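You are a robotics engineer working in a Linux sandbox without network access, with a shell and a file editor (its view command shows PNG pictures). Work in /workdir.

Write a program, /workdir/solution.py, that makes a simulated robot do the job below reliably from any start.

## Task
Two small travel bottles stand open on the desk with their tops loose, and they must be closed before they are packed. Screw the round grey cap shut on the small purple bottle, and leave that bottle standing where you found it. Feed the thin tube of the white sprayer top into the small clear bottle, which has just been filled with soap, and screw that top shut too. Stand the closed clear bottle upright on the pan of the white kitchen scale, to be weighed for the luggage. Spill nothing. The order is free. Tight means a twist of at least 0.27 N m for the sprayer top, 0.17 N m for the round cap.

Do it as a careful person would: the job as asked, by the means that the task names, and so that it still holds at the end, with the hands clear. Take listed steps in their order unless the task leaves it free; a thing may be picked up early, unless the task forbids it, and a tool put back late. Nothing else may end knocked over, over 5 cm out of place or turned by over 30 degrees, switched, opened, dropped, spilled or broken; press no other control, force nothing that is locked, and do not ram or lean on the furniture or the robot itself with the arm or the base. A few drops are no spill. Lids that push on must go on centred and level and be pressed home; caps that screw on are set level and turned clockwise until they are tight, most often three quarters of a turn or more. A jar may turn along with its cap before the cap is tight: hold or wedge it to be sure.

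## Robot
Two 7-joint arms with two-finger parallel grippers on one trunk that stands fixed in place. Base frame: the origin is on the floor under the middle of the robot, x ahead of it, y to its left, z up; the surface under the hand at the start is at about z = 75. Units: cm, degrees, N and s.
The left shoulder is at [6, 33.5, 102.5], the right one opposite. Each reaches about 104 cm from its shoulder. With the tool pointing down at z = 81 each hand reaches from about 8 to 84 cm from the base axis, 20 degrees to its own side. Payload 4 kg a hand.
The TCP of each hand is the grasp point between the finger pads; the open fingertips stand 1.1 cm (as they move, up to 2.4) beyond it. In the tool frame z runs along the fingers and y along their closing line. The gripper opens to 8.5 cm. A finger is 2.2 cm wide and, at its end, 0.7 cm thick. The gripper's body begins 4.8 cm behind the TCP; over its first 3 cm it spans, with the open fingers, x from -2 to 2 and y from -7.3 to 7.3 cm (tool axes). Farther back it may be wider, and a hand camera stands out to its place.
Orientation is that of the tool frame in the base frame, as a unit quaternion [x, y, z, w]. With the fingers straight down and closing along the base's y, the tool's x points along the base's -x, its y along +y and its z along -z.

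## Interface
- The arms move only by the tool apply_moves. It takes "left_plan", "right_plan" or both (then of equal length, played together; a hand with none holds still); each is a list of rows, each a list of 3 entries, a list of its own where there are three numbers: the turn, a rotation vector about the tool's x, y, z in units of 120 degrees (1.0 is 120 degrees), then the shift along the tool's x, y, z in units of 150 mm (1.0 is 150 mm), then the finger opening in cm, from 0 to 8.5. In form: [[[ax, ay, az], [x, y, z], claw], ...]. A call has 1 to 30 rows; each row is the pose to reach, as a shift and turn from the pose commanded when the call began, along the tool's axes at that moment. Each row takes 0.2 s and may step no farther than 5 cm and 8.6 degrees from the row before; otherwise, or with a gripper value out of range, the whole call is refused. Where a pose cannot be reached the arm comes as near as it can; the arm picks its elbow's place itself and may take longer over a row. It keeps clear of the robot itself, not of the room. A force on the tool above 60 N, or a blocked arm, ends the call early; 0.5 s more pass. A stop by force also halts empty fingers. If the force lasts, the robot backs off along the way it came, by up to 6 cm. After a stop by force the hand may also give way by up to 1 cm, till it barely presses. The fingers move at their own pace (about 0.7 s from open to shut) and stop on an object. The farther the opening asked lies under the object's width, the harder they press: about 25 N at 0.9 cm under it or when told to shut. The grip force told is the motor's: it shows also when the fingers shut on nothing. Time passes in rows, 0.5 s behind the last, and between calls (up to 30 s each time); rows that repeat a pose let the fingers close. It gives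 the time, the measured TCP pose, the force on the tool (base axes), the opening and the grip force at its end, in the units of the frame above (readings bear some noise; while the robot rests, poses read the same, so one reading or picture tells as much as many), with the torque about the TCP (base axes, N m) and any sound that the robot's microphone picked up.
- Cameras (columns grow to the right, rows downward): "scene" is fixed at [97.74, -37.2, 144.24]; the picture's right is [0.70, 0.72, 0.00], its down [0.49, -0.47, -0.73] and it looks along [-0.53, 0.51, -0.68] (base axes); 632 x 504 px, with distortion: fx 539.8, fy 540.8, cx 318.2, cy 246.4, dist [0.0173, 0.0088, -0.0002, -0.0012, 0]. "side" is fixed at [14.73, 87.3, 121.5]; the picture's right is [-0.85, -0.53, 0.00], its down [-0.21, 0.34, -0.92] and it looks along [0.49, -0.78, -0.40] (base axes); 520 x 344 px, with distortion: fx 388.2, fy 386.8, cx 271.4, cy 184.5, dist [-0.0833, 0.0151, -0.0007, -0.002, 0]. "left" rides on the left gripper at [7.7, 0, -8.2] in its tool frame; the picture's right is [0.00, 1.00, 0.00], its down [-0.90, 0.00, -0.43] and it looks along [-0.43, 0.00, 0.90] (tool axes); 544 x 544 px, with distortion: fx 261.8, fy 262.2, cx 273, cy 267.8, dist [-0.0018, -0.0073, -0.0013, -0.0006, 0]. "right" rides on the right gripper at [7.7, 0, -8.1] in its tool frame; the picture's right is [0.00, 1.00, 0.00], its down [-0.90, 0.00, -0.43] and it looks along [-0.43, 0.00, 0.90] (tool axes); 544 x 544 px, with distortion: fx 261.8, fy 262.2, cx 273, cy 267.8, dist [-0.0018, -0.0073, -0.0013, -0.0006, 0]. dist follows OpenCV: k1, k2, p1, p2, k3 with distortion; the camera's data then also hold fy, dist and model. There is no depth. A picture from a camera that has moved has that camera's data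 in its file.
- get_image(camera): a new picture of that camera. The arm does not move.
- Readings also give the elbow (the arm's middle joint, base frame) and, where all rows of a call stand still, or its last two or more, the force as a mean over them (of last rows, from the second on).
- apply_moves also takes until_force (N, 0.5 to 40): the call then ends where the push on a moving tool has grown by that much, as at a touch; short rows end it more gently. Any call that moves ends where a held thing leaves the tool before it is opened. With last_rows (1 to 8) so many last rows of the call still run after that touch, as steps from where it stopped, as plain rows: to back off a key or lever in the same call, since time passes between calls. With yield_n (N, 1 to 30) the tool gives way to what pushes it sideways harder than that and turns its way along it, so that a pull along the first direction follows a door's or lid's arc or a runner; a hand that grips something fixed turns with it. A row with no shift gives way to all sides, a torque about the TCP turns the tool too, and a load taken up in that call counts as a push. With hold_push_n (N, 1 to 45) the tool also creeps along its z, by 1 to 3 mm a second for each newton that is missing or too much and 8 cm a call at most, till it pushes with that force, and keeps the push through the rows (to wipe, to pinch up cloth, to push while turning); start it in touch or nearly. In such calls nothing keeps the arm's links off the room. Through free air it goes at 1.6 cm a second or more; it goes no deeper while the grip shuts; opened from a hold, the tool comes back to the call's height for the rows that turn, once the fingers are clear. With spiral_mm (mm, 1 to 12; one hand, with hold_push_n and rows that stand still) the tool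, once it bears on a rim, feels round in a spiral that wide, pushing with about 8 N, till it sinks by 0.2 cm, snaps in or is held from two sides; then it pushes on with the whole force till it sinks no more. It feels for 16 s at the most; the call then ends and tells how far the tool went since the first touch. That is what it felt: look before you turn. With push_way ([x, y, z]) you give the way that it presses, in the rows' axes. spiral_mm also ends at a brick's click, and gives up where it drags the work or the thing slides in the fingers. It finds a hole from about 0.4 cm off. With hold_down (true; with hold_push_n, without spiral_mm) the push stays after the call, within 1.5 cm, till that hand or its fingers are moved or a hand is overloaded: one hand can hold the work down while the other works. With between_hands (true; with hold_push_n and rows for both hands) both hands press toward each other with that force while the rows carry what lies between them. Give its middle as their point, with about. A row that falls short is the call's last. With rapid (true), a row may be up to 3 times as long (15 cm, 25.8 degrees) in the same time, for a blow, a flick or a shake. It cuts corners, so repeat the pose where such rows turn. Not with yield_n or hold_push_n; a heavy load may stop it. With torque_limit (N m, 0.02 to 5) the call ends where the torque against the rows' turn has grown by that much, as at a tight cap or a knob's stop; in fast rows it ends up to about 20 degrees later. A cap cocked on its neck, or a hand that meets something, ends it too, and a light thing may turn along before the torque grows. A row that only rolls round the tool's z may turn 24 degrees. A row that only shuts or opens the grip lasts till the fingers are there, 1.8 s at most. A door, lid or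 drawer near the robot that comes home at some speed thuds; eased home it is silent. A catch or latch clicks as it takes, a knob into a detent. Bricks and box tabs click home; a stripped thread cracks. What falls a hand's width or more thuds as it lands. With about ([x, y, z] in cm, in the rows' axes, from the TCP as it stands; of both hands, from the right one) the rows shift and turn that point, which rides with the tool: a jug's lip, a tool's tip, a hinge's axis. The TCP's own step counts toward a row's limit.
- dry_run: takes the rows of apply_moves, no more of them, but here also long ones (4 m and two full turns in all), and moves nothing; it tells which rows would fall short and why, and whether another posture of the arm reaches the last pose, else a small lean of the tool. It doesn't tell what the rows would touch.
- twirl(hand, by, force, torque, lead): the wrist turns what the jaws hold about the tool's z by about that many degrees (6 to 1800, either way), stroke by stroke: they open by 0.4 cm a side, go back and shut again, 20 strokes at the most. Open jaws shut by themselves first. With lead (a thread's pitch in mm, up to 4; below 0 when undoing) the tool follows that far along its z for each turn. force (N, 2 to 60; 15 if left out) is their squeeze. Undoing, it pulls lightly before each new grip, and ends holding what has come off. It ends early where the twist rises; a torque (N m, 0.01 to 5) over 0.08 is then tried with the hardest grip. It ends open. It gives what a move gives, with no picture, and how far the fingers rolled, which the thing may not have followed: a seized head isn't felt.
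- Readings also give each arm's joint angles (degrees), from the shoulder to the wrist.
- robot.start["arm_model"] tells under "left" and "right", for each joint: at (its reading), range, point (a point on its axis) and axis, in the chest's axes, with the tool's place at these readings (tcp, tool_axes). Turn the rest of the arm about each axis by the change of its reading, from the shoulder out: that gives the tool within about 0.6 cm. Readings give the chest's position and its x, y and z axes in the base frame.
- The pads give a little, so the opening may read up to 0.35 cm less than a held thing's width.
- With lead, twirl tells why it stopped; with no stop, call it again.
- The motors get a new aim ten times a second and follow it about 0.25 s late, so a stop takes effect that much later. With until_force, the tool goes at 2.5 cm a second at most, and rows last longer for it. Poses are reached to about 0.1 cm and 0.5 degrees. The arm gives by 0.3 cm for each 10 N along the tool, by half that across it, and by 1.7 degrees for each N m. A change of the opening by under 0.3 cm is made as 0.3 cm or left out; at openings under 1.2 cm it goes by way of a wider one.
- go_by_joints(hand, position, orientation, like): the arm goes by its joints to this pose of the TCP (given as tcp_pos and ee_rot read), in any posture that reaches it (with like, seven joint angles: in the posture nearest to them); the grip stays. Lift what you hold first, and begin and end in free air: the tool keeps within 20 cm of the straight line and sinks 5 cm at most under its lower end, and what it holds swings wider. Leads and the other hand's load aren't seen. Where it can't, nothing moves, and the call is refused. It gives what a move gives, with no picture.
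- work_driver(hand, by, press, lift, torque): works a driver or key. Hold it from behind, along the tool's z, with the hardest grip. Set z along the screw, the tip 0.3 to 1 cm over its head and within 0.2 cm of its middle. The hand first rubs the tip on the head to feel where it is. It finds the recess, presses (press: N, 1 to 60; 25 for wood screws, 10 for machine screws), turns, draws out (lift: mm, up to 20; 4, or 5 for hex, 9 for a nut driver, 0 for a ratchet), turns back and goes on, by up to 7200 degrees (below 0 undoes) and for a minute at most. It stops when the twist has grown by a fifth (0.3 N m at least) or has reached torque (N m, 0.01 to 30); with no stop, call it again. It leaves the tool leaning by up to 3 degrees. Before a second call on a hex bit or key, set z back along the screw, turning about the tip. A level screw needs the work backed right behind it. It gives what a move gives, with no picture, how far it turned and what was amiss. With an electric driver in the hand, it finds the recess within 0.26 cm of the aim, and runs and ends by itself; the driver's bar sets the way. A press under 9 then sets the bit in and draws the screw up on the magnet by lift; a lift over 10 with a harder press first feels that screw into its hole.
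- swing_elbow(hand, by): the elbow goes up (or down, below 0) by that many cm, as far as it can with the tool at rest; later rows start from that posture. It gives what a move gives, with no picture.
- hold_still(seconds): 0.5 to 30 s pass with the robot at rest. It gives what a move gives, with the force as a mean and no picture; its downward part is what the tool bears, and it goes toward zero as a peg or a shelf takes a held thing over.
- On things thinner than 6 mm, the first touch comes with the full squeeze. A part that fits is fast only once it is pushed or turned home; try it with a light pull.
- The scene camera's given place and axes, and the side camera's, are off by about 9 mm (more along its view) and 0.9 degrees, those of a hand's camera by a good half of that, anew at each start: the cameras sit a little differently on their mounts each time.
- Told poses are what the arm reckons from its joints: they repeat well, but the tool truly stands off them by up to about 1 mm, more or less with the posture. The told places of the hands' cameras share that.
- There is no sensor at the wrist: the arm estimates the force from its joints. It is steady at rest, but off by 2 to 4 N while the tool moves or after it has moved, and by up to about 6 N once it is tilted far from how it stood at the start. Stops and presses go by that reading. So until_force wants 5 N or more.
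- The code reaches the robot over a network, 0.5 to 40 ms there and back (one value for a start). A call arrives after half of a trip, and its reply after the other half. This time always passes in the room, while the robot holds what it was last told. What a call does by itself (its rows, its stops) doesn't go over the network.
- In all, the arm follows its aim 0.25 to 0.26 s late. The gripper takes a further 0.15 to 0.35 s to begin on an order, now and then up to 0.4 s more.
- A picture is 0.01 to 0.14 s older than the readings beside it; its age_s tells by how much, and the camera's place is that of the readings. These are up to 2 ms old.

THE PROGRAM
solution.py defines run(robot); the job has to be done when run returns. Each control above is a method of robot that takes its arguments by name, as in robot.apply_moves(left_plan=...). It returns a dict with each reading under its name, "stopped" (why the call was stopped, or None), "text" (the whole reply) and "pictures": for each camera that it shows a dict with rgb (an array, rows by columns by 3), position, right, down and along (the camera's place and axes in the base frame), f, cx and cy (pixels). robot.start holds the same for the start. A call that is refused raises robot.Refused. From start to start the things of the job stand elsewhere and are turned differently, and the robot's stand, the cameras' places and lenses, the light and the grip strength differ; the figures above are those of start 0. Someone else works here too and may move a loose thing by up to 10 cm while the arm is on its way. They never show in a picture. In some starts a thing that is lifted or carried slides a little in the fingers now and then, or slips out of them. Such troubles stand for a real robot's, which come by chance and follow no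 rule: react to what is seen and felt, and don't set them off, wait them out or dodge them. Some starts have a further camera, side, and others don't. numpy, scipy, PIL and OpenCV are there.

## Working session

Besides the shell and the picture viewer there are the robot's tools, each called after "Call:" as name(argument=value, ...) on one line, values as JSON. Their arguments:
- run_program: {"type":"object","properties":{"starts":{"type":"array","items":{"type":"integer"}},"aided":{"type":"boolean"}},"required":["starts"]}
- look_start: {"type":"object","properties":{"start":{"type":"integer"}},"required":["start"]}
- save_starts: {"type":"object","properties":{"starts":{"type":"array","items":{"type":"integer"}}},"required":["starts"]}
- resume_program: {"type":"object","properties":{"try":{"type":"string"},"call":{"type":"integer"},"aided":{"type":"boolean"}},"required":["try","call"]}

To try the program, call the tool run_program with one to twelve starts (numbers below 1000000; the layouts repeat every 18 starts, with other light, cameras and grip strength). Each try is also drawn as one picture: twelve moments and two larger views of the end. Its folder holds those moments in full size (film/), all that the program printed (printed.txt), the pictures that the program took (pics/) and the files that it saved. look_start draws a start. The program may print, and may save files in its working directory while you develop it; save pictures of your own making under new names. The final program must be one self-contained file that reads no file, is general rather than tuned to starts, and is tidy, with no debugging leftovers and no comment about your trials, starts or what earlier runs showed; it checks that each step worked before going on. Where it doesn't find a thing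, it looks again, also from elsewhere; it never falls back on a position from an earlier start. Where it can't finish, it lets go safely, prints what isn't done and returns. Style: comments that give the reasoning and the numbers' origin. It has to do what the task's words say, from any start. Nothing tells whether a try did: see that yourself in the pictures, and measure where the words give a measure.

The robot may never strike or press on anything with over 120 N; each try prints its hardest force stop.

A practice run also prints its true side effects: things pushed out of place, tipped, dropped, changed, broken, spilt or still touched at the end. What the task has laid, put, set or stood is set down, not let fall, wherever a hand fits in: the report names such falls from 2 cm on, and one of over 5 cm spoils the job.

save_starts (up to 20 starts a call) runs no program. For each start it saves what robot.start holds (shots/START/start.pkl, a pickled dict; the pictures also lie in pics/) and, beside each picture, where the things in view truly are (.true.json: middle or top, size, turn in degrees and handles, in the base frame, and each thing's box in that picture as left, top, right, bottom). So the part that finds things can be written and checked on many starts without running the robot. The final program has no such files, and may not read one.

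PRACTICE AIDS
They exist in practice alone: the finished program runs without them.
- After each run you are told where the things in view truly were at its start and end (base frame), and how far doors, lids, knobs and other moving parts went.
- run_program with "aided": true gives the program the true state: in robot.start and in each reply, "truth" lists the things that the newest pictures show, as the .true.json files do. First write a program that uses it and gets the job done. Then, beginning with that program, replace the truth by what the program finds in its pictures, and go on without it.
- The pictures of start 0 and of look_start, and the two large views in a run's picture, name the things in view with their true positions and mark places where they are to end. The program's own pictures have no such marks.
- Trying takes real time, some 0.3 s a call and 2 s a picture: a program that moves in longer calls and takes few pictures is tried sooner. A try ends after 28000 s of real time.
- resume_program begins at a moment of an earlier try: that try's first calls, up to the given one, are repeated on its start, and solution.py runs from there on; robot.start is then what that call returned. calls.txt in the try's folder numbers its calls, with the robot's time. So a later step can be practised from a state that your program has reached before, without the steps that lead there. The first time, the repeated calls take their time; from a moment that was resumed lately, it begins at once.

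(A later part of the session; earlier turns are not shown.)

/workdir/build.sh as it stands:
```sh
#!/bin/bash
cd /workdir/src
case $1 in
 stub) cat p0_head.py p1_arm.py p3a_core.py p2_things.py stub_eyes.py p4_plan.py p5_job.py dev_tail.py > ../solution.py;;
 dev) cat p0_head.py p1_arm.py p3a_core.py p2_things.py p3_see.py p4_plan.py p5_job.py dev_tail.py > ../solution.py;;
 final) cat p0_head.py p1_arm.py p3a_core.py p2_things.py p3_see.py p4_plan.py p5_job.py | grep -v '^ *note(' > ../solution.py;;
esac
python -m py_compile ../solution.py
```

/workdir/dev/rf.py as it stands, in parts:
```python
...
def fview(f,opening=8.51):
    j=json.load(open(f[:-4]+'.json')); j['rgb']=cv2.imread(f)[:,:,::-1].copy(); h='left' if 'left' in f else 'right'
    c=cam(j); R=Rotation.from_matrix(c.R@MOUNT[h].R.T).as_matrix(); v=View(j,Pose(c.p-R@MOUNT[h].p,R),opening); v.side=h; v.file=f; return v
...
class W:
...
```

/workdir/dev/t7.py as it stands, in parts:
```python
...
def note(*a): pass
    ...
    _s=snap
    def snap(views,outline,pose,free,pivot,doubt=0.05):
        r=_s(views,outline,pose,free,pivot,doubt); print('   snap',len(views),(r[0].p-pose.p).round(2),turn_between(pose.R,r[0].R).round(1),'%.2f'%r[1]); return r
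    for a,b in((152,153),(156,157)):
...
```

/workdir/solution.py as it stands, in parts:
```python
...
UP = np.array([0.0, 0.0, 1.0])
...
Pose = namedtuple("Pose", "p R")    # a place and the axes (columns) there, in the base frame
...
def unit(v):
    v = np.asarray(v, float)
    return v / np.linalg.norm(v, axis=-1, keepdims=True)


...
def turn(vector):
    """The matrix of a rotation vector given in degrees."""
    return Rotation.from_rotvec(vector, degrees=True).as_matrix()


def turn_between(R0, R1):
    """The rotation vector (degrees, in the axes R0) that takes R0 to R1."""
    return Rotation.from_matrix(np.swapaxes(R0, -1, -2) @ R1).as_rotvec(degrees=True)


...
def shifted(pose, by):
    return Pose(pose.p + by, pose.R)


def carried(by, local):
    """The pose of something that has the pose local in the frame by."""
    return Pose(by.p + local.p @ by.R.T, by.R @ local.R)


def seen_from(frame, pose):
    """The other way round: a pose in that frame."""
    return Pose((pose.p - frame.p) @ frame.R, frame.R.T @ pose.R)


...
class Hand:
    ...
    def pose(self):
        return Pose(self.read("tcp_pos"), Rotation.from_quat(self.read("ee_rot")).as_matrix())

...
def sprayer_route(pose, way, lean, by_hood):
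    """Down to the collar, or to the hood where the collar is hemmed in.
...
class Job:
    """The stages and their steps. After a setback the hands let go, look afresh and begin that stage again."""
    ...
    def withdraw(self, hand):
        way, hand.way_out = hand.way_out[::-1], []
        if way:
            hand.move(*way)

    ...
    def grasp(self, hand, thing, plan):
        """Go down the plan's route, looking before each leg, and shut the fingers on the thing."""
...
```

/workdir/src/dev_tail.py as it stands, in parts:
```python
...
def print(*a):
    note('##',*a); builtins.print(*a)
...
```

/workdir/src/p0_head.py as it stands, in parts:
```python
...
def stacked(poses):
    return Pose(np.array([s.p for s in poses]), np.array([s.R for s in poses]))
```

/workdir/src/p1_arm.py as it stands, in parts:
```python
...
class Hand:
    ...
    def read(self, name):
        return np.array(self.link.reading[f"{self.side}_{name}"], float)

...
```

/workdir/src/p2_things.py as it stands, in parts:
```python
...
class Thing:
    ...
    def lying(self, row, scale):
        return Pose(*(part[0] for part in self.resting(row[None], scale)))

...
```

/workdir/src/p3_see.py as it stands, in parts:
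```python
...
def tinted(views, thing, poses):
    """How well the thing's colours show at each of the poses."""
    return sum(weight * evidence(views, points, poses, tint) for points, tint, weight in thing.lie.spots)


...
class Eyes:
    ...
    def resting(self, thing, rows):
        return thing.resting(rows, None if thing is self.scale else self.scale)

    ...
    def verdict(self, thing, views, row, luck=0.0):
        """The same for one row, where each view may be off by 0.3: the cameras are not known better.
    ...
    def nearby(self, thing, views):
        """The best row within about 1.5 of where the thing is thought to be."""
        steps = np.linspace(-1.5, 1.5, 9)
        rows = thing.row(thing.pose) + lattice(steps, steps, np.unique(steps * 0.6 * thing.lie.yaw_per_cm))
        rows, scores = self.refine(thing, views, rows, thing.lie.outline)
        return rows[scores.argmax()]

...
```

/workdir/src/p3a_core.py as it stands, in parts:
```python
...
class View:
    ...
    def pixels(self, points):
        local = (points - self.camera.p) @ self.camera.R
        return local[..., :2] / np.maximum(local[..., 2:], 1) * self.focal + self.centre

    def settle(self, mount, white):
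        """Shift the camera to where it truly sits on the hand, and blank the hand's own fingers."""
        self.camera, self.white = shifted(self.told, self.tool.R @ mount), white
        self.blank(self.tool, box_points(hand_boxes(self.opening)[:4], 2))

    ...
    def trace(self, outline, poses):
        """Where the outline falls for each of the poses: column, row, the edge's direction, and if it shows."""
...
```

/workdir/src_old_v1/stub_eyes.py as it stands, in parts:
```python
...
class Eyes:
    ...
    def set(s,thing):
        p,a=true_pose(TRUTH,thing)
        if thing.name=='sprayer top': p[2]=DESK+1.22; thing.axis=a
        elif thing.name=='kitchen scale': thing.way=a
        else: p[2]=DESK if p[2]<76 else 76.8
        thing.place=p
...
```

```bash
cd /workdir; sed -i 's/def snap(views,outline,pose,free,pivot,doubt=0.05):/def snap(views,outline,pose,free,pivot,doubt=0.05,density=1):/; s/_s(views,outline,pose,free,pivot,doubt)/_s(views,outline,pose,free,pivot,doubt,density)/' dev/t7.py; python dev/t7.py | grep -v snap
cat > dev/hook_slide.py <<'E'

def hook(job):
    g=np.random.default_rng(int(job.link.reading['pictures']['scene']['f']*1000)); done=set()
    def pick(hand,top,plan):
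        if top in done: return Job.pick(job,hand,top,plan)
        done.add(top); nominal=seen_from(plan.route[-1],top.pose); s=g.choice([-1,1])
        if top is job.cap:
            T=Pose(np.array([s*0.6,0,-0.3]),turn([0,g.choice([-1,1])*13,0])); grasp=carried(plan.route[-1],T); route=[plan.route[0],shifted(grasp,4*UP),grasp]
        else:
            route=plan.route[:1]+[shifted(r,-0.6*unit(top.pose.R[:,2]*[1,1,0])) for r in sprayer_route(top.pose,1,28 if s>0 else 52,False)[1:]]
        job.grasp(hand,top,plan._replace(route=route)); note('SLIDE',top.name,(hand.in_hand.p-nominal.p).round(2),turn_between(nominal.R,hand.in_hand.R).round())
        hand.in_hand=nominal; hand.way_out[1:]=[shifted(hand.pose,3.0*UP)]; job.withdraw(hand)
    job.pick=pick
E
./build.sh dev; cat dev/hook_slide.py >> solution.py
```

```text
{'left': array([-0.15, -0.44,  0.77]), 'right': array([-0.37, -0.19,  0.26])}
bottle [ 5.639e+01 -2.000e-02  7.500e+01] prior [-0.23  0.    1.84] 52.0
152 [-1.17  0.02  3.07] 65.9
156 [-0.97 -0.12  2.91] 65.6
```

Call:
run_program(starts=[163,172,167], aided=true)

```text
start 163: the program ran to its end; ended at 508 s after 225 calls; force stops 0; side effects: none; picture: runs/049_start163/film.png
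truly, at the start (base frame, cm): cooling lotion bottle middle [68.8, 9.7, 78.7], turned 44.0 degrees; travel spray bottle middle [86.1, -8.6, 78.9], turned -11.0 degrees; kitchen scale pan top [64.8, 36.8, 76.8], turned -90.0 degrees; round cap middle [57.0, -7.0, 76.5], turned -90.0 degrees; kitchen scale tare button middle [54.4, 31.3, 76.9], slid to -0.0 (shut 0.0, open 0.2); clear sprayer hood middle [71.5, -2.1, 76.1], turned -24.0 degrees; sprayer button middle [71.5, -2.2, 76.1], slid to -0.0 (shut 0.0, open 0.4); kitchen scale middle [63.0, 36.8, 75.9], turned -90.0 degrees
truly, at the end (base frame, cm): cooling lotion bottle middle [68.7, 9.6, 78.7], turned 39.0 degrees; travel spray bottle middle [65.1, 37.1, 80.7], turned -34.0 degrees; kitchen scale pan top [64.8, 36.8, 76.8], turned -90.0 degrees; clear sprayer hood middle [65.1, 37.1, 86.1], turned -80.0 degrees; sprayer button middle [65.1, 37.1, 86.3], slid to -0.0 (shut 0.0, open 0.4); sprayer top middle [65.1, 37.1, 81.6], turned -80.0 degrees; kitchen scale tare button middle [54.4, 31.3, 76.9], slid to -0.0 (shut 0.0, open 0.2); kitchen scale middle [63.0, 36.8, 75.9], turned -90.0 degrees; round cap middle [68.7, 9.6, 82.9], turned 8.0 degrees; crumpled tissue middle [87.2, 31.9, 75.7], its own corners [[80.5, 33.2, 76.0], [85.8, 25.4, 75.8], [93.8, 29.9, 75.6], [90.3, 38.6, 75.5]], 74% lying open; tissue middle [85.8, 52.9, 75.4], its own corners [[81.0, 62.9, 75.0], [77.9, 44.3, 75.4], [83.8, 51.2, 76.1], [94.7, 60.4, 75.1]], 85% lying open; hair tie middle [93.5, 41.5, 75.2]
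truly, parts that move: kitchen scale tare button slides from 0 (shut) to 2 (open) mm: -0 at the start, -0 to -0 on the way, -0 at the end; sprayer button slides from 0 (shut) to 4 (open) mm: -0 at the start, -0 to -0 on the way, -0 at the end; right desk drawer slides from 0 (shut) to 350 (open) mm: 0 at the start, 0 to 0 on the way, 0 at the end; hand soap pump slides from 0 (shut) to 13 (open) mm: -0 at the start, -0 to -0 on the way, -0 at the end; left desk drawer slides from 0 (shut) to 350 (open) mm: 0 at the start, 0 to 0 on the way, 0 at the end; laptop lid turns from 0 (shut) to 135 (open) degrees: -0 at the start, -0 to -0 on the way, -0 at the end; lamp neck turns from -25 (shut) to 20 (open) degrees: 0 at the start, 0 to 0 on the way, 0 at the end

start 172: the program ran to its end; ended at 425 s after 187 calls; force stops 0; side effects: none; picture: runs/049_start172/film.png
truly, at the start (base frame, cm): cooling lotion bottle middle [58.1, -31.5, 78.7], turned 142.0 degrees; travel spray bottle middle [78.5, -7.6, 78.9], turned 138.0 degrees; kitchen scale pan top [59.8, 10.8, 76.8], turned -90.0 degrees; kitchen scale tare button middle [49.4, 5.3, 76.9], slid to -0.0 (shut 0.0, open 0.2); kitchen scale middle [58.0, 10.8, 75.9], turned -90.0 degrees; round cap middle [52.0, -12.0, 76.5], turned -90.0 degrees; sprayer top middle [69.1, -3.3, 76.6], turned -24.0 degrees; sprayer button middle [66.5, -7.2, 76.1], slid to -0.0 (shut 0.0, open 0.4); clear sprayer hood middle [66.5, -7.1, 76.1], turned -24.0 degrees
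truly, at the end (base frame, cm): cooling lotion bottle middle [58.0, -31.5, 78.7], turned 139.0 degrees; travel spray bottle middle [59.8, 10.6, 80.7], turned 157.0 degrees; kitchen scale pan top [59.8, 10.8, 76.8], turned -90.0 degrees; kitchen scale tare button middle [49.4, 5.3, 76.9], slid to -0.0 (shut 0.0, open 0.2); clear sprayer hood middle [59.8, 10.6, 86.1], turned 4.0 degrees; sprayer button middle [59.8, 10.6, 86.3], slid to -0.0 (shut 0.0, open 0.4); sprayer top middle [59.8, 10.6, 81.6], turned 4.0 degrees; kitchen scale middle [58.0, 10.8, 75.9], turned -90.0 degrees; round cap middle [58.0, -31.5, 82.9], turned -174.0 degrees; right desk drawer middle [59.0, -5.3, 64.9], slid to 0.0 (shut 0.0, open 35.0); crumpled tissue middle [82.2, 26.9, 75.7], its own corners [[75.5, 28.2, 76.0], [80.8, 20.5, 75.8], [88.8, 24.9, 75.6], [85.3, 33.6, 75.5]], 74% lying open
truly, parts that move: kitchen scale tare button slides from 0 (shut) to 2 (open) mm: -0 at the start, -0 to -0 on the way, -0 at the end; sprayer button slides from 0 (shut) to 4 (open) mm: -0 at the start, -0 to -0 on the way, -0 at the end; right desk drawer slides from 0 (shut) to 350 (open) mm: 0 at the start, 0 to 0 on the way, 0 at the end; left desk drawer slides from 0 (shut) to 350 (open) mm: 0 at the start, 0 to 0 on the way, 0 at the end; laptop lid turns from 0 (shut) to 135 (open) degrees: -0 at the start, -0 to -0 on the way, -0 at the end; hand soap pump slides from 0 (shut) to 13 (open) mm: -0 at the start, -0 to -0 on the way, -0 at the end

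start 167: the program ran to its end; ended at 442 s after 190 calls; force stops 0; side effects: none; picture: runs/049_start167/film.png
truly, at the start (base frame, cm): cooling lotion bottle middle [44.5, -17.6, 78.7], turned 137.0 degrees; travel spray bottle middle [77.5, -29.3, 78.9], turned 139.0 degrees; kitchen scale pan top [59.8, 5.1, 76.8], turned -90.0 degrees; kitchen scale tare button middle [49.4, -0.4, 76.9], slid to -0.0 (shut 0.0, open 0.2); kitchen scale middle [58.0, 5.1, 75.9], turned -90.0 degrees; round cap middle [52.0, -17.0, 76.5], turned -90.0 degrees; sprayer button middle [66.5, -12.2, 76.1], slid to -0.0 (shut 0.0, open 0.4); clear sprayer hood middle [66.5, -12.1, 76.1], turned -24.0 degrees; sprayer top middle [69.1, -8.3, 76.6], turned -24.0 degrees
truly, at the end (base frame, cm): cooling lotion bottle middle [44.4, -17.6, 78.7], turned 136.0 degrees; travel spray bottle middle [60.0, 4.8, 80.7], turned 108.0 degrees; kitchen scale pan top [59.8, 5.1, 76.8], turned -90.0 degrees; kitchen scale tare button middle [49.4, -0.4, 76.9], slid to -0.0 (shut 0.0, open 0.2); clear sprayer hood middle [60.0, 4.8, 86.1], turned -41.0 degrees; sprayer button middle [60.0, 4.8, 86.3], slid to -0.0 (shut 0.0, open 0.4); sprayer top middle [60.0, 4.8, 81.6], turned -41.0 degrees; kitchen scale middle [58.0, 5.1, 75.9], turned -90.0 degrees; round cap middle [44.4, -17.6, 82.9], turned -91.0 degrees; right desk drawer middle [59.0, -10.3, 64.9], slid to 0.0 (shut 0.0, open 35.0); crumpled tissue middle [82.2, 21.9, 75.7], its own corners [[75.5, 23.2, 76.0], [80.8, 15.4, 75.8], [88.8, 19.9, 75.6], [85.3, 28.6, 75.5]], 74% lying open
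truly, parts that move: kitchen scale tare button slides from 0 (shut) to 2 (open) mm: -0 at the start, -0 to -0 on the way, -0 at the end; sprayer button slides from 0 (shut) to 4 (open) mm: -0 at the start, -0 to -0 on the way, -0 at the end; left desk drawer slides from 0 (shut) to 350 (open) mm: 0 at the start, 0 to 0 on the way, 0 at the end; laptop lid turns from 0 (shut) to 135 (open) degrees: -0 at the start, -0 to -0 on the way, -0 at the end; right desk drawer slides from 0 (shut) to 350 (open) mm: 0 at the start, 0 to 0 on the way, 0 at the end; hand soap pump slides from 0 (shut) to 13 (open) mm: -0 at the start, -0 to -0 on the way, -0 at the end; lamp neck turns from -25 (shut) to 20 (open) degrees: 0 at the start, 0 to 0 on the way, 0 at the end
```

```bash
cd /workdir; for s in 163 172 167; do echo == $s; grep -h '^SLIDE\|^top\|^short\|^##' runs/049_start$s/log.txt | cut -c1-130; done
```

```text
== 163
SLIDE round cap [-1.43 -0.    0.09] [13. -0.  0.]
top 0.59 [-1.83 -0.01  0.  ] [0.25 0.04 0.97] err [-0.51 -0.2   0.19] tip [1.12 0.1 ]
top 0.74 [0.03 0.02 0.08] [-0.01  0.    1.  ] err [-0.07 -0.18  0.03] tip [-0.11 -0.18]
short [0. 0. 0.] -0.02
SLIDE sprayer top [ 0.33 -0.    0.34] [0. 7. 0.]
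top 0.76 [ 0.67 -0.18  0.11] [ 0.06  0.13 -0.99] err [-0.13 -0.1  -0.08] tip [-0.11 -0.  ]
top 0.70 [-0.04  0.02 -0.01] [-0. -0. -1.] err [-0.12 -0.05 -0.01] tip [-0.14  0.08]
top 0.81 [-0.04  0.   -0.04] [ 0.  0. -1.] err [-0.15 -0.07 -0.02] tip [-0.13  0.07]
short [0. 0. 0.] -0.03
== 172
SLIDE round cap [1.53 0.   0.02] [13.  0. -0.]
top 0.63 [ 1.42 -0.04 -0.02] [-0.06 -0.02  1.  ] err [0.08 0.11 0.14] tip [-0.32 -0.03]
top 0.59 [0.11 0.09 0.06] [-0.04 -0.01  1.  ] err [ 0.12 -0.01  0.11] tip [-0.17 -0.09]
short [0. 0. 0.] 0.07
SLIDE sprayer top [ 0.75 -0.    0.32] [  0. -17.  -0.]
top 0.89 [ 1.   -0.17 -0.03] [ 0.14 -0.24 -0.96] err [ 0.25 -0.23  0.04] tip [ 0.17 -0.15]
top 0.81 [-0.09 -0.03  0.15] [ 0.01 -0.01 -1.  ] err [ 0.18 -0.07  0.01] tip [ 0.18 -0.03]
top 0.84 [-0.03  0.18  0.12] [ 0.  0. -1.] err [-0.05 -0.06 -0.05] tip [-0.09  0.02]
short [0. 0. 0.] -0.05
== 167
SLIDE round cap [-0.35 -0.    0.37] [ 7. 12. -0.]
top 0.78 [-0.32 -0.14  0.41] [ 0.21 -0.13  0.97] err [-0.34  0.16  0.04] tip [ 1.07 -0.72]
top 0.76 [0.02 0.03 0.04] [-0.02  0.02  1.  ] err [ 0.04 -0.09  0.03] tip [-0.06  0.05]
short [0. 0. 0.] -0.07
SLIDE sprayer top [0.65 0.   0.27] [-0. -9.  0.]
top 0.73 [ 0.64 -0.15  0.3 ] [ 0.06 -0.19 -0.98] err [-0.03  0.    0.03] tip [ 0.02 -0.02]
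top 0.71 [0.1  0.   0.02] [ 0.01 -0.   -1.  ] err [-0.09 -0.06 -0.07] tip [-0.04 -0.13]
short [0. 0. 0.] -0.10
```

```bash
cd /workdir; ./build.sh final; python dev/unused.py; grep -c 'note(\|hook' solution.py; cp solution.py dev/final_v7.py; cp -r src src_old_v7; python dev/mc.py plain 0 16 | cut -c1-200 | tail -4
```

```text
1984 lines
0
16 of 16
```

Call:
run_program(starts=[180,4201,77780,314159,424243,860002])

```text
start 180: the program ran to its end; ended at 428 s after 169 calls; force stops 0; side effects: none; picture: runs/050_start180/film.png
truly, at the start (base frame, cm): cooling lotion bottle middle [61.6, 26.1, 78.7], turned -15.0 degrees; travel spray bottle middle [71.3, -15.9, 78.9], turned -140.0 degrees; kitchen scale pan top [59.8, 47.2, 76.8], turned -90.0 degrees; round cap middle [52.0, -7.0, 76.5], turned -90.0 degrees; kitchen scale tare button middle [49.4, 41.7, 76.9], slid to -0.0 (shut 0.0, open 0.2); clear sprayer hood middle [66.5, -2.1, 76.1], turned -24.0 degrees; sprayer button middle [66.5, -2.2, 76.1], slid to -0.0 (shut 0.0, open 0.4); kitchen scale middle [58.0, 47.2, 75.9], turned -90.0 degrees; sprayer top middle [69.1, 1.7, 76.6], turned -24.0 degrees; hand soap pump middle [92.6, -18.6, 93.7], slid to -0.0 (shut 0.0, open 1.3)
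truly, at the end (base frame, cm): cooling lotion bottle middle [61.5, 26.1, 78.7], turned -22.0 degrees; travel spray bottle middle [59.6, 47.5, 80.7], turned -126.0 degrees; kitchen scale pan top [59.8, 47.2, 76.8], turned -90.0 degrees; clear sprayer hood middle [59.6, 47.5, 86.2], turned -42.0 degrees; sprayer button middle [59.6, 47.5, 86.3], slid to -0.0 (shut 0.0, open 0.4); sprayer top middle [59.6, 47.5, 81.6], turned -42.0 degrees; kitchen scale tare button middle [49.4, 41.7, 76.9], slid to -0.0 (shut 0.0, open 0.2); kitchen scale middle [58.0, 47.2, 75.9], turned -90.0 degrees; round cap middle [61.5, 26.1, 82.9], turned 33.0 degrees; tissue middle [80.8, 52.9, 75.4], its own corners [[76.0, 62.9, 75.0], [72.9, 44.3, 75.4], [78.8, 51.2, 76.1], [89.7, 60.4, 75.1]], 85% lying open; pocket tissue pack middle [76.8, 70.2, 76.1], turned 10.0 degrees; crumpled tissue middle [82.2, 31.9, 75.7], its own corners [[75.5, 33.2, 76.0], [80.8, 25.4, 75.8], [88.8, 29.9, 75.6], [85.3, 38.6, 75.5]], 74% lying open; hair tie crimp middle [88.3, 43.0, 75.2], turned 135.0 degrees; hair tie middle [88.5, 41.5, 75.2]
truly, parts that move: kitchen scale tare button slides from 0 (shut) to 2 (open) mm: -0 at the start, -0 to -0 on the way, -0 at the end; sprayer button slides from 0 (shut) to 4 (open) mm: -0 at the start, -0 to -0 on the way, -0 at the end; hand soap pump slides from 0 (shut) to 13 (open) mm: -0 at the start, -0 to -0 on the way, -0 at the end; right desk drawer slides from 0 (shut) to 350 (open) mm: 0 at the start, 0 to 0 on the way, 0 at the end; laptop lid turns from 0 (shut) to 135 (open) degrees: -0 at the start, -0 to -0 on the way, -0 at the end

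start 4201: the program ran to its end; ended at 523 s after 226 calls; force stops 0; side effects: none; picture: runs/050_start4201/film.png
truly, at the start (base frame, cm): cooling lotion bottle middle [45.4, 11.0, 78.7], turned 105.0 degrees; travel spray bottle middle [78.2, -6.2, 78.9], turned 57.0 degrees; kitchen scale pan top [59.8, 38.1, 76.8], turned -90.0 degrees; round cap middle [52.0, -7.0, 76.5], turned -90.0 degrees; clear sprayer hood middle [66.5, -2.1, 76.1], turned -24.0 degrees; sprayer button middle [66.5, -2.2, 76.1], slid to -0.0 (shut 0.0, open 0.4); sprayer top middle [69.1, 1.7, 76.6], turned -24.0 degrees; kitchen scale tare button middle [49.4, 32.6, 76.9], slid to -0.0 (shut 0.0, open 0.2); right desk drawer middle [59.0, -0.3, 64.9], slid to 0.0 (shut 0.0, open 35.0); hand soap pump middle [92.6, -18.6, 93.7], slid to -0.0 (shut 0.0, open 1.3); kitchen scale middle [58.0, 38.1, 75.9], turned -90.0 degrees; hand soap bottle collar middle [93.4, -19.3, 83.6], turned -132.0 degrees
truly, at the end (base frame, cm): cooling lotion bottle middle [45.3, 10.9, 78.7], turned 101.0 degrees; travel spray bottle middle [59.8, 37.7, 80.7], turned 109.0 degrees; kitchen scale pan top [59.8, 38.1, 76.8], turned -90.0 degrees; clear sprayer hood middle [59.8, 37.7, 86.1], turned 18.0 degrees; sprayer button middle [59.8, 37.7, 86.3], slid to -0.0 (shut 0.0, open 0.4); sprayer top middle [59.8, 37.7, 81.6], turned 18.0 degrees; kitchen scale tare button middle [49.4, 32.6, 76.9], slid to -0.0 (shut 0.0, open 0.2); kitchen scale middle [58.0, 38.1, 75.9], turned -90.0 degrees; round cap middle [45.3, 10.9, 82.9], turned -114.0 degrees; crumpled tissue middle [82.2, 31.9, 75.7], its own corners [[75.5, 33.2, 76.0], [80.8, 25.4, 75.8], [88.8, 29.9, 75.6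], [85.3, 38.6, 75.5]], 74% lying open; tissue middle [80.8, 52.9, 75.4], its own corners [[76.0, 62.9, 75.0], [72.9, 44.3, 75.4], [78.8, 51.2, 76.1], [89.7, 60.4, 75.1]], 85% lying open; hair tie crimp middle [88.3, 43.0, 75.2], turned 135.0 degrees; hair tie middle [88.5, 41.5, 75.2]; pocket tissue pack middle [76.8, 70.2, 76.1], turned 10.0 degrees
truly, parts that move: sprayer button slides from 0 (shut) to 4 (open) mm: -0 at the start, -0 to -0 on the way, -0 at the end; kitchen scale tare button slides from 0 (shut) to 2 (open) mm: -0 at the start, -0 to -0 on the way, -0 at the end; right desk drawer slides from 0 (shut) to 350 (open) mm: 0 at the start, 0 to 0 on the way, 0 at the end; hand soap pump slides from 0 (shut) to 13 (open) mm: -0 at the start, -0 to -0 on the way, -0 at the end; laptop lid turns from 0 (shut) to 135 (open) degrees: -0 at the start, -0 to -0 on the way, -0 at the end
Trouble in closing the purple bottle: the purple bottle is not where it was

start 77780: the program ran to its end; ended at 418 s after 173 calls; force stops 0; side effects: none; picture: runs/050_start77780/film.png
truly, at the start (base frame, cm): cooling lotion bottle middle [43.4, 3.9, 78.7], turned -97.0 degrees; travel spray bottle middle [76.7, -12.1, 78.9], turned -172.0 degrees; kitchen scale pan top [59.8, 15.9, 76.8], turned -90.0 degrees; round cap middle [52.0, -7.0, 76.5], turned -90.0 degrees; kitchen scale tare button middle [49.4, 10.4, 76.9], slid to -0.0 (shut 0.0, open 0.2); kitchen scale middle [58.0, 15.9, 75.9], turned -90.0 degrees; clear sprayer hood middle [66.5, -2.1, 76.1], turned -24.0 degrees; sprayer button middle [66.5, -2.2, 76.1], slid to -0.0 (shut 0.0, open 0.4); sprayer top middle [69.1, 1.7, 76.6], turned -24.0 degrees
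truly, at the end (base frame, cm): cooling lotion bottle middle [43.3, 3.9, 78.7], turned -97.0 degrees; travel spray bottle middle [60.0, 15.6, 80.7], turned -97.0 degrees; kitchen scale pan top [59.8, 15.9, 76.8], turned -90.0 degrees; clear sprayer hood middle [60.0, 15.6, 86.1], turned 22.0 degrees; sprayer button middle [60.0, 15.6, 86.3], slid to -0.0 (shut 0.0, open 0.4); sprayer top middle [60.0, 15.6, 81.6], turned 22.0 degrees; round cap middle [43.3, 3.9, 82.9], turned -121.0 degrees; kitchen scale tare button middle [49.4, 10.4, 76.9], slid to -0.0 (shut 0.0, open 0.2); kitchen scale middle [58.0, 15.9, 75.9], turned -90.0 degrees; right desk drawer middle [59.0, -0.3, 64.9], slid to 0.0 (shut 0.0, open 35.0); crumpled tissue middle [82.2, 31.9, 75.7], its own corners [[75.5, 33.2, 76.0], [80.8, 25.4, 75.8], [88.8, 29.9, 75.6], [85.3, 38.6, 75.5]], 74% lying open
truly, parts that move: kitchen scale tare button slides from 0 (shut) to 2 (open) mm: -0 at the start, -0 to -0 on the way, -0 at the end; sprayer button slides from 0 (shut) to 4 (open) mm: -0 at the start, -0 to -0 on the way, -0 at the end; right desk drawer slides from 0 (shut) to 350 (open) mm: 0 at the start, 0 to 0 on the way, 0 at the end; hand soap pump slides from 0 (shut) to 13 (open) mm: -0 at the start, -0 to -0 on the way, -0 at the end

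start 314159: the program ran to its end; ended at 510 s after 221 calls; force stops 0; side effects: none; picture: runs/050_start314159/film.png
truly, at the start (base frame, cm): cooling lotion bottle middle [44.5, -17.6, 78.7], turned 137.0 degrees; travel spray bottle middle [77.5, -29.3, 78.9], turned 139.0 degrees; kitchen scale pan top [59.8, 5.1, 76.8], turned -90.0 degrees; kitchen scale tare button middle [49.4, -0.4, 76.9], slid to -0.0 (shut 0.0, open 0.2); kitchen scale middle [58.0, 5.1, 75.9], turned -90.0 degrees; round cap middle [52.0, -17.0, 76.5], turned -90.0 degrees; sprayer top middle [69.1, -8.3, 76.6], turned -24.0 degrees; sprayer button middle [66.5, -12.2, 76.1], slid to -0.0 (shut 0.0, open 0.4); clear sprayer hood middle [66.5, -12.1, 76.1], turned -24.0 degrees; right desk drawer middle [59.0, -10.3, 64.9], slid to 0.0 (shut 0.0, open 35.0)
truly, at the end (base frame, cm): cooling lotion bottle middle [44.3, -17.6, 78.7], turned 133.0 degrees; travel spray bottle middle [59.8, 4.8, 80.7], turned 107.0 degrees; kitchen scale pan top [59.8, 5.1, 76.8], turned -90.0 degrees; kitchen scale tare button middle [49.4, -0.4, 76.9], slid to -0.0 (shut 0.0, open 0.2); clear sprayer hood middle [59.8, 4.8, 86.1], turned 122.0 degrees; sprayer button middle [59.8, 4.8, 86.3], slid to -0.0 (shut 0.0, open 0.4); sprayer top middle [59.8, 4.8, 81.6], turned 122.0 degrees; kitchen scale middle [58.0, 5.1, 75.9], turned -90.0 degrees; round cap middle [44.3, -17.6, 82.9], turned -93.0 degrees; crumpled tissue middle [82.2, 21.9, 75.7], its own corners [[75.5, 23.2, 76.0], [80.8, 15.4, 75.8], [88.8, 19.9, 75.6], [85.3, 28.6, 75.5]], 74% lying open
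truly, parts that move: kitchen scale tare button slides from 0 (shut) to 2 (open) mm: -0 at the start, -0 to -0 on the way, -0 at the end; sprayer button slides from 0 (shut) to 4 (open) mm: -0 at the start, -0 to -0 on the way, -0 at the end; right desk drawer slides from 0 (shut) to 350 (open) mm: 0 at the start, 0 to 0 on the way, 0 at the end; left desk drawer slides from 0 (shut) to 350 (open) mm: 0 at the start, 0 to 0 on the way, 0 at the end; laptop lid turns from 0 (shut) to 135 (open) degrees: -0 at the start, -0 to -0 on the way, -0 at the end; hand soap pump slides from 0 (shut) to 13 (open) mm: -0 at the start, -0 to -0 on the way, -0 at the end

start 424243: the program ran to its end; ended at 432 s after 171 calls; force stops 0; side effects: none; picture: runs/050_start424243/film.png
truly, at the start (base frame, cm): cooling lotion bottle middle [68.8, 9.7, 78.7], turned 44.0 degrees; travel spray bottle middle [86.1, -8.6, 78.9], turned -11.0 degrees; kitchen scale pan top [64.8, 36.8, 76.8], turned -90.0 degrees; round cap middle [57.0, -7.0, 76.5], turned -90.0 degrees; kitchen scale tare button middle [54.4, 31.3, 76.9], slid to -0.0 (shut 0.0, open 0.2); clear sprayer hood middle [71.5, -2.1, 76.1], turned -24.0 degrees; sprayer button middle [71.5, -2.2, 76.1], slid to -0.0 (shut 0.0, open 0.4); sprayer top middle [74.1, 1.7, 76.6], turned -24.0 degrees; kitchen scale middle [63.0, 36.8, 75.9], turned -90.0 degrees; right desk drawer middle [64.0, -0.3, 64.9], slid to 0.0 (shut 0.0, open 35.0)
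truly, at the end (base frame, cm): cooling lotion bottle middle [68.8, 9.7, 78.7], turned 41.0 degrees; travel spray bottle middle [64.8, 36.9, 80.7], turned -34.0 degrees; kitchen scale pan top [64.8, 36.8, 76.8], turned -90.0 degrees; clear sprayer hood middle [64.8, 36.9, 86.1], turned -92.0 degrees; sprayer button middle [64.8, 36.9, 86.3], slid to -0.0 (shut 0.0, open 0.4); sprayer top middle [64.8, 36.9, 81.6], turned -92.0 degrees; kitchen scale tare button middle [54.4, 31.3, 76.9], slid to -0.0 (shut 0.0, open 0.2); kitchen scale middle [63.0, 36.8, 75.9], turned -90.0 degrees; round cap middle [68.8, 9.7, 82.9], turned 7.0 degrees; crumpled tissue middle [87.2, 31.9, 75.7], its own corners [[80.5, 33.2, 76.0], [85.8, 25.4, 75.8], [93.8, 29.9, 75.6], [90.3, 38.6, 75.5]], 74% lying open; tissue middle [85.8, 52.9, 75.4], its own corners [[81.0, 62.9, 75.0], [77.9, 44.3, 75.4], [83.8, 51.2, 76.1], [94.7, 60.4, 75.1]], 85% lying open; hair tie middle [93.5, 41.5, 75.2]
truly, parts that move: kitchen scale tare button slides from 0 (shut) to 2 (open) mm: -0 at the start, -0 to -0 on the way, -0 at the end; sprayer button slides from 0 (shut) to 4 (open) mm: -0 at the start, -0 to -0 on the way, -0 at the end; right desk drawer slides from 0 (shut) to 350 (open) mm: 0 at the start, 0 to 0 on the way, 0 at the end; hand soap pump slides from 0 (shut) to 13 (open) mm: -0 at the start, -0 to -0 on the way, -0 at the end; laptop lid turns from 0 (shut) to 135 (open) degrees: -0 at the start, -0 to -0 on the way, -0 at the end; lamp neck turns from -25 (shut) to 20 (open) degrees: 0 at the start, 0 to 0 on the way, 0 at the end

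start 860002: the program ran to its end; ended at 434 s after 177 calls; force stops 0; side effects: none; picture: runs/050_start860002/film.png
truly, at the start (base frame, cm): cooling lotion bottle middle [41.9, 24.3, 78.7], turned 98.0 degrees; travel spray bottle middle [70.1, 7.5, 78.9], turned -62.0 degrees; kitchen scale pan top [59.8, 39.2, 76.8], turned -90.0 degrees; round cap middle [52.0, -12.0, 76.5], turned -90.0 degrees; clear sprayer hood middle [66.5, -7.1, 76.1], turned -24.0 degrees; sprayer button middle [66.5, -7.2, 76.1], slid to -0.0 (shut 0.0, open 0.4); sprayer top middle [69.1, -3.3, 76.6], turned -24.0 degrees; kitchen scale tare button middle [49.4, 33.7, 76.9], slid to -0.0 (shut 0.0, open 0.2); right desk drawer middle [59.0, -5.3, 64.9], slid to 0.0 (shut 0.0, open 35.0); kitchen scale middle [58.0, 39.2, 75.9], turned -90.0 degrees; hand soap pump middle [92.6, -23.6, 93.7], slid to -0.0 (shut 0.0, open 1.3); pointed cap middle [92.6, -11.5, 84.1], turned -90.0 degrees; hand soap bottle collar middle [93.4, -24.3, 83.6], turned -132.0 degrees
truly, at the end (base frame, cm): cooling lotion bottle middle [41.9, 24.1, 78.7], turned 88.0 degrees; travel spray bottle middle [59.9, 39.1, 80.7], turned -45.0 degrees; kitchen scale pan top [59.8, 39.2, 76.8], turned -90.0 degrees; clear sprayer hood middle [59.9, 39.1, 86.1], turned -73.0 degrees; sprayer button middle [59.9, 39.1, 86.3], slid to -0.0 (shut 0.0, open 0.4); sprayer top middle [59.9, 39.1, 81.6], turned -73.0 degrees; kitchen scale tare button middle [49.4, 33.7, 76.9], slid to -0.0 (shut 0.0, open 0.2); round cap middle [41.9, 24.1, 82.9], turned 71.0 degrees; kitchen scale middle [58.0, 39.2, 75.9], turned -90.0 degrees; left desk drawer middle [59.0, 59.6, 64.9], slid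 to 0.0 (shut 0.0, open 35.0); tissue middle [80.8, 47.9, 75.4], its own corners [[76.0, 57.9, 75.0], [72.9, 39.3, 75.4], [78.8, 46.2, 76.1], [89.7, 55.4, 75.1]], 85% lying open; crumpled tissue middle [82.2, 26.9, 75.7], its own corners [[75.5, 28.2, 76.0], [80.8, 20.4, 75.8], [88.8, 24.9, 75.6], [85.3, 33.6, 75.5]], 74% lying open; pocket tissue pack middle [76.8, 65.2, 76.1], turned 10.0 degrees; hair tie crimp middle [88.3, 38.0, 75.2], turned 135.0 degrees; hair tie middle [88.5, 36.5, 75.2]
truly, parts that move: sprayer button slides from 0 (shut) to 4 (open) mm: -0 at the start, -0 to -0 on the way, -0 at the end; kitchen scale tare button slides from 0 (shut) to 2 (open) mm: -0 at the start, -0 to -0 on the way, -0 at the end; right desk drawer slides from 0 (shut) to 350 (open) mm: 0 at the start, 0 to 0 on the way, 0 at the end; hand soap pump slides from 0 (shut) to 13 (open) mm: -0 at the start, -0 to -0 on the way, -0 at the end; left desk drawer slides from 0 (shut) to 350 (open) mm: 0 at the start, 0 to 0 on the way, 0 at the end; laptop lid turns from 0 (shut) to 135 (open) degrees: -0 at the start, -0 to -0 on the way, -0 at the end; lamp neck turns from -25 (shut) to 20 (open) degrees: 0 at the start, 0 to 0 on the way, 0 at the end; lamp head turns from -30 (shut) to 45 (open) degrees: 0 at the start, 0 to 0 on the way, 0 at the end
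```

```bash
cd /workdir/runs; for r in 050_start314159 050_start4201; do echo $r; awk '{k=substr($4,1,2); if(k==p) n++; else {if(p) printf "%s%s ", p, (n>1?n:""); n=1; p=k; if(NR%1==0 && k=="tw") printf "[%d]",$2}} END{print p}' $r/calls.txt; done; ls 050_start4201/pics | grep png | sed -n 15,30p | tr '\n' ' '
```

```text
050_start314159
go4 ge go2 ge go ge go ge go ge go ge go4 ge go2 ge go ge go ge go ge go ge go4 ge go4 ge go ge go2 ge go ge go ge go ge go4 ge go4 ge go ge go2 ge go ge go ge go ge ap go5 ge ap ge ap ge ap ge ap go ge ap ge ap ge ap2 go ap ge2 ap2 [210]tw ap [220]tw ap [230]tw ap [239]tw ap [256]tw2 ap go2 ap2 ge ap go5 ge ap ge ap ge ap ge ap3 ge ap5 ge ap go6 ge ap ge ap ge ap ge ap go2 ge ap ge ap ge ap2 go2 ap ge2 ap2 ge2 ap5 go2 ap3 [381]tw ap [391]tw ap [401]tw ap [410]tw ap [420]tw ap [430]tw ap [446]tw2 ap [471]tw ap go4 ge go2 ap3 ge ap5 ge go2 ge
050_start4201
go4 ge go2 ge go ge go ge go ge go ge go4 ge go2 ge go ge go ge go ge go ge ap go5 ge ap ge ap ge ap ge ap go2 ge ap ge ap ge ap3 go2 ap ge2 ap ge2 ap5 go ap3 [143]tw ap [159]tw ap [175]tw2 ap [209]tw2 ap go2 ap2 ge ap go4 ge go2 ge go ge go ge go ge go ge ap go4 ge go2 ge go ge go ge go ge go ge ap go4 ge ap ge ap ge ap ge ap3 ge ap5 ge ap go ge ap ge ap ge ap ge ap go ge ap ge ap ge ap2 go2 ap ge2 ap2 ge2 ap6 go2 ap3 [388]tw ap [398]tw ap [407]tw ap [417]tw ap [426]tw ap [436]tw ap [452]tw2 ap [478]tw ap go2 ap3 go ge ap ge ap ge ap ge ap3 ge ap5 ge go3 ge
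038_right.png 041_right.png 051_left.png 053_left.png 056_left.png 058_left.png 063_right.png 065_right.png 067_right.png 075_right.png 076_left.png 079_right.png 080_left.png 112_left.png 119_left.png 122_left.png 
```

```bash
cd /workdir; cat > dev/t11.py <<'E'
exec(open('/workdir/dev/rf.py').read())
run='050_start4201'; w=W(run); e=w.eyes
def V(n,o):
    v=fview(glob.glob(f'/workdir/runs/{run}/pics/{n:03d}_*.png')[0],o); v.settle(*e.cameras[v.side]); return v
v=V(112,6.6); b=w.purple; b.capped=b.tight=True; b.pose=Pose(np.array([45.35,10.95,75.]),np.eye(3))
r=e.nearby(b,[v]); print(r.round(2),e.verdict(b,[v],r),tinted([v],b,b.resting(r[None],None)),v.tool.p.round(1),v.tool.R[:,2].round(2))
def crop(v,c,s=110,o=None):
    u=v.pixels(np.array(c)); k=300/(2*s); M=np.array([[k,0,150-k*u[0]],[0,k,150-k*u[1]]]); im=cv2.warpAffine(v.rgb[:,:,::-1].copy(),M,(300,300),flags=cv2.INTER_CUBIC)
    if o is not None:
        a,bb,_,_,sh=v.trace(o,stacked([b.lying(r,None)]))
        for x,y,z in zip(a[0],bb[0],sh[0]):
            if z: cv2.circle(im,(int(150+k*(x-u[0])),int(150+k*(y-u[1]))),1,(0,0,255),-1)
    return im
cv2.imwrite('/workdir/dev/o1.png',np.hstack([crop(V(75,3),[45.35,10.95,85]),crop(V(76,3),[45.35,10.95,84.5],200),crop(V(80,3),[45.35,10.95,84.5],200),crop(v,[45.35,10.95,80],70,b.outline)]))
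E
python dev/t11.py
```

```text
[45.27 10.89  0.  ] 0.5490224791897668 [0.14333333] [40.5  8.4 90.3] [ 0.8   0.46 -0.38]
```

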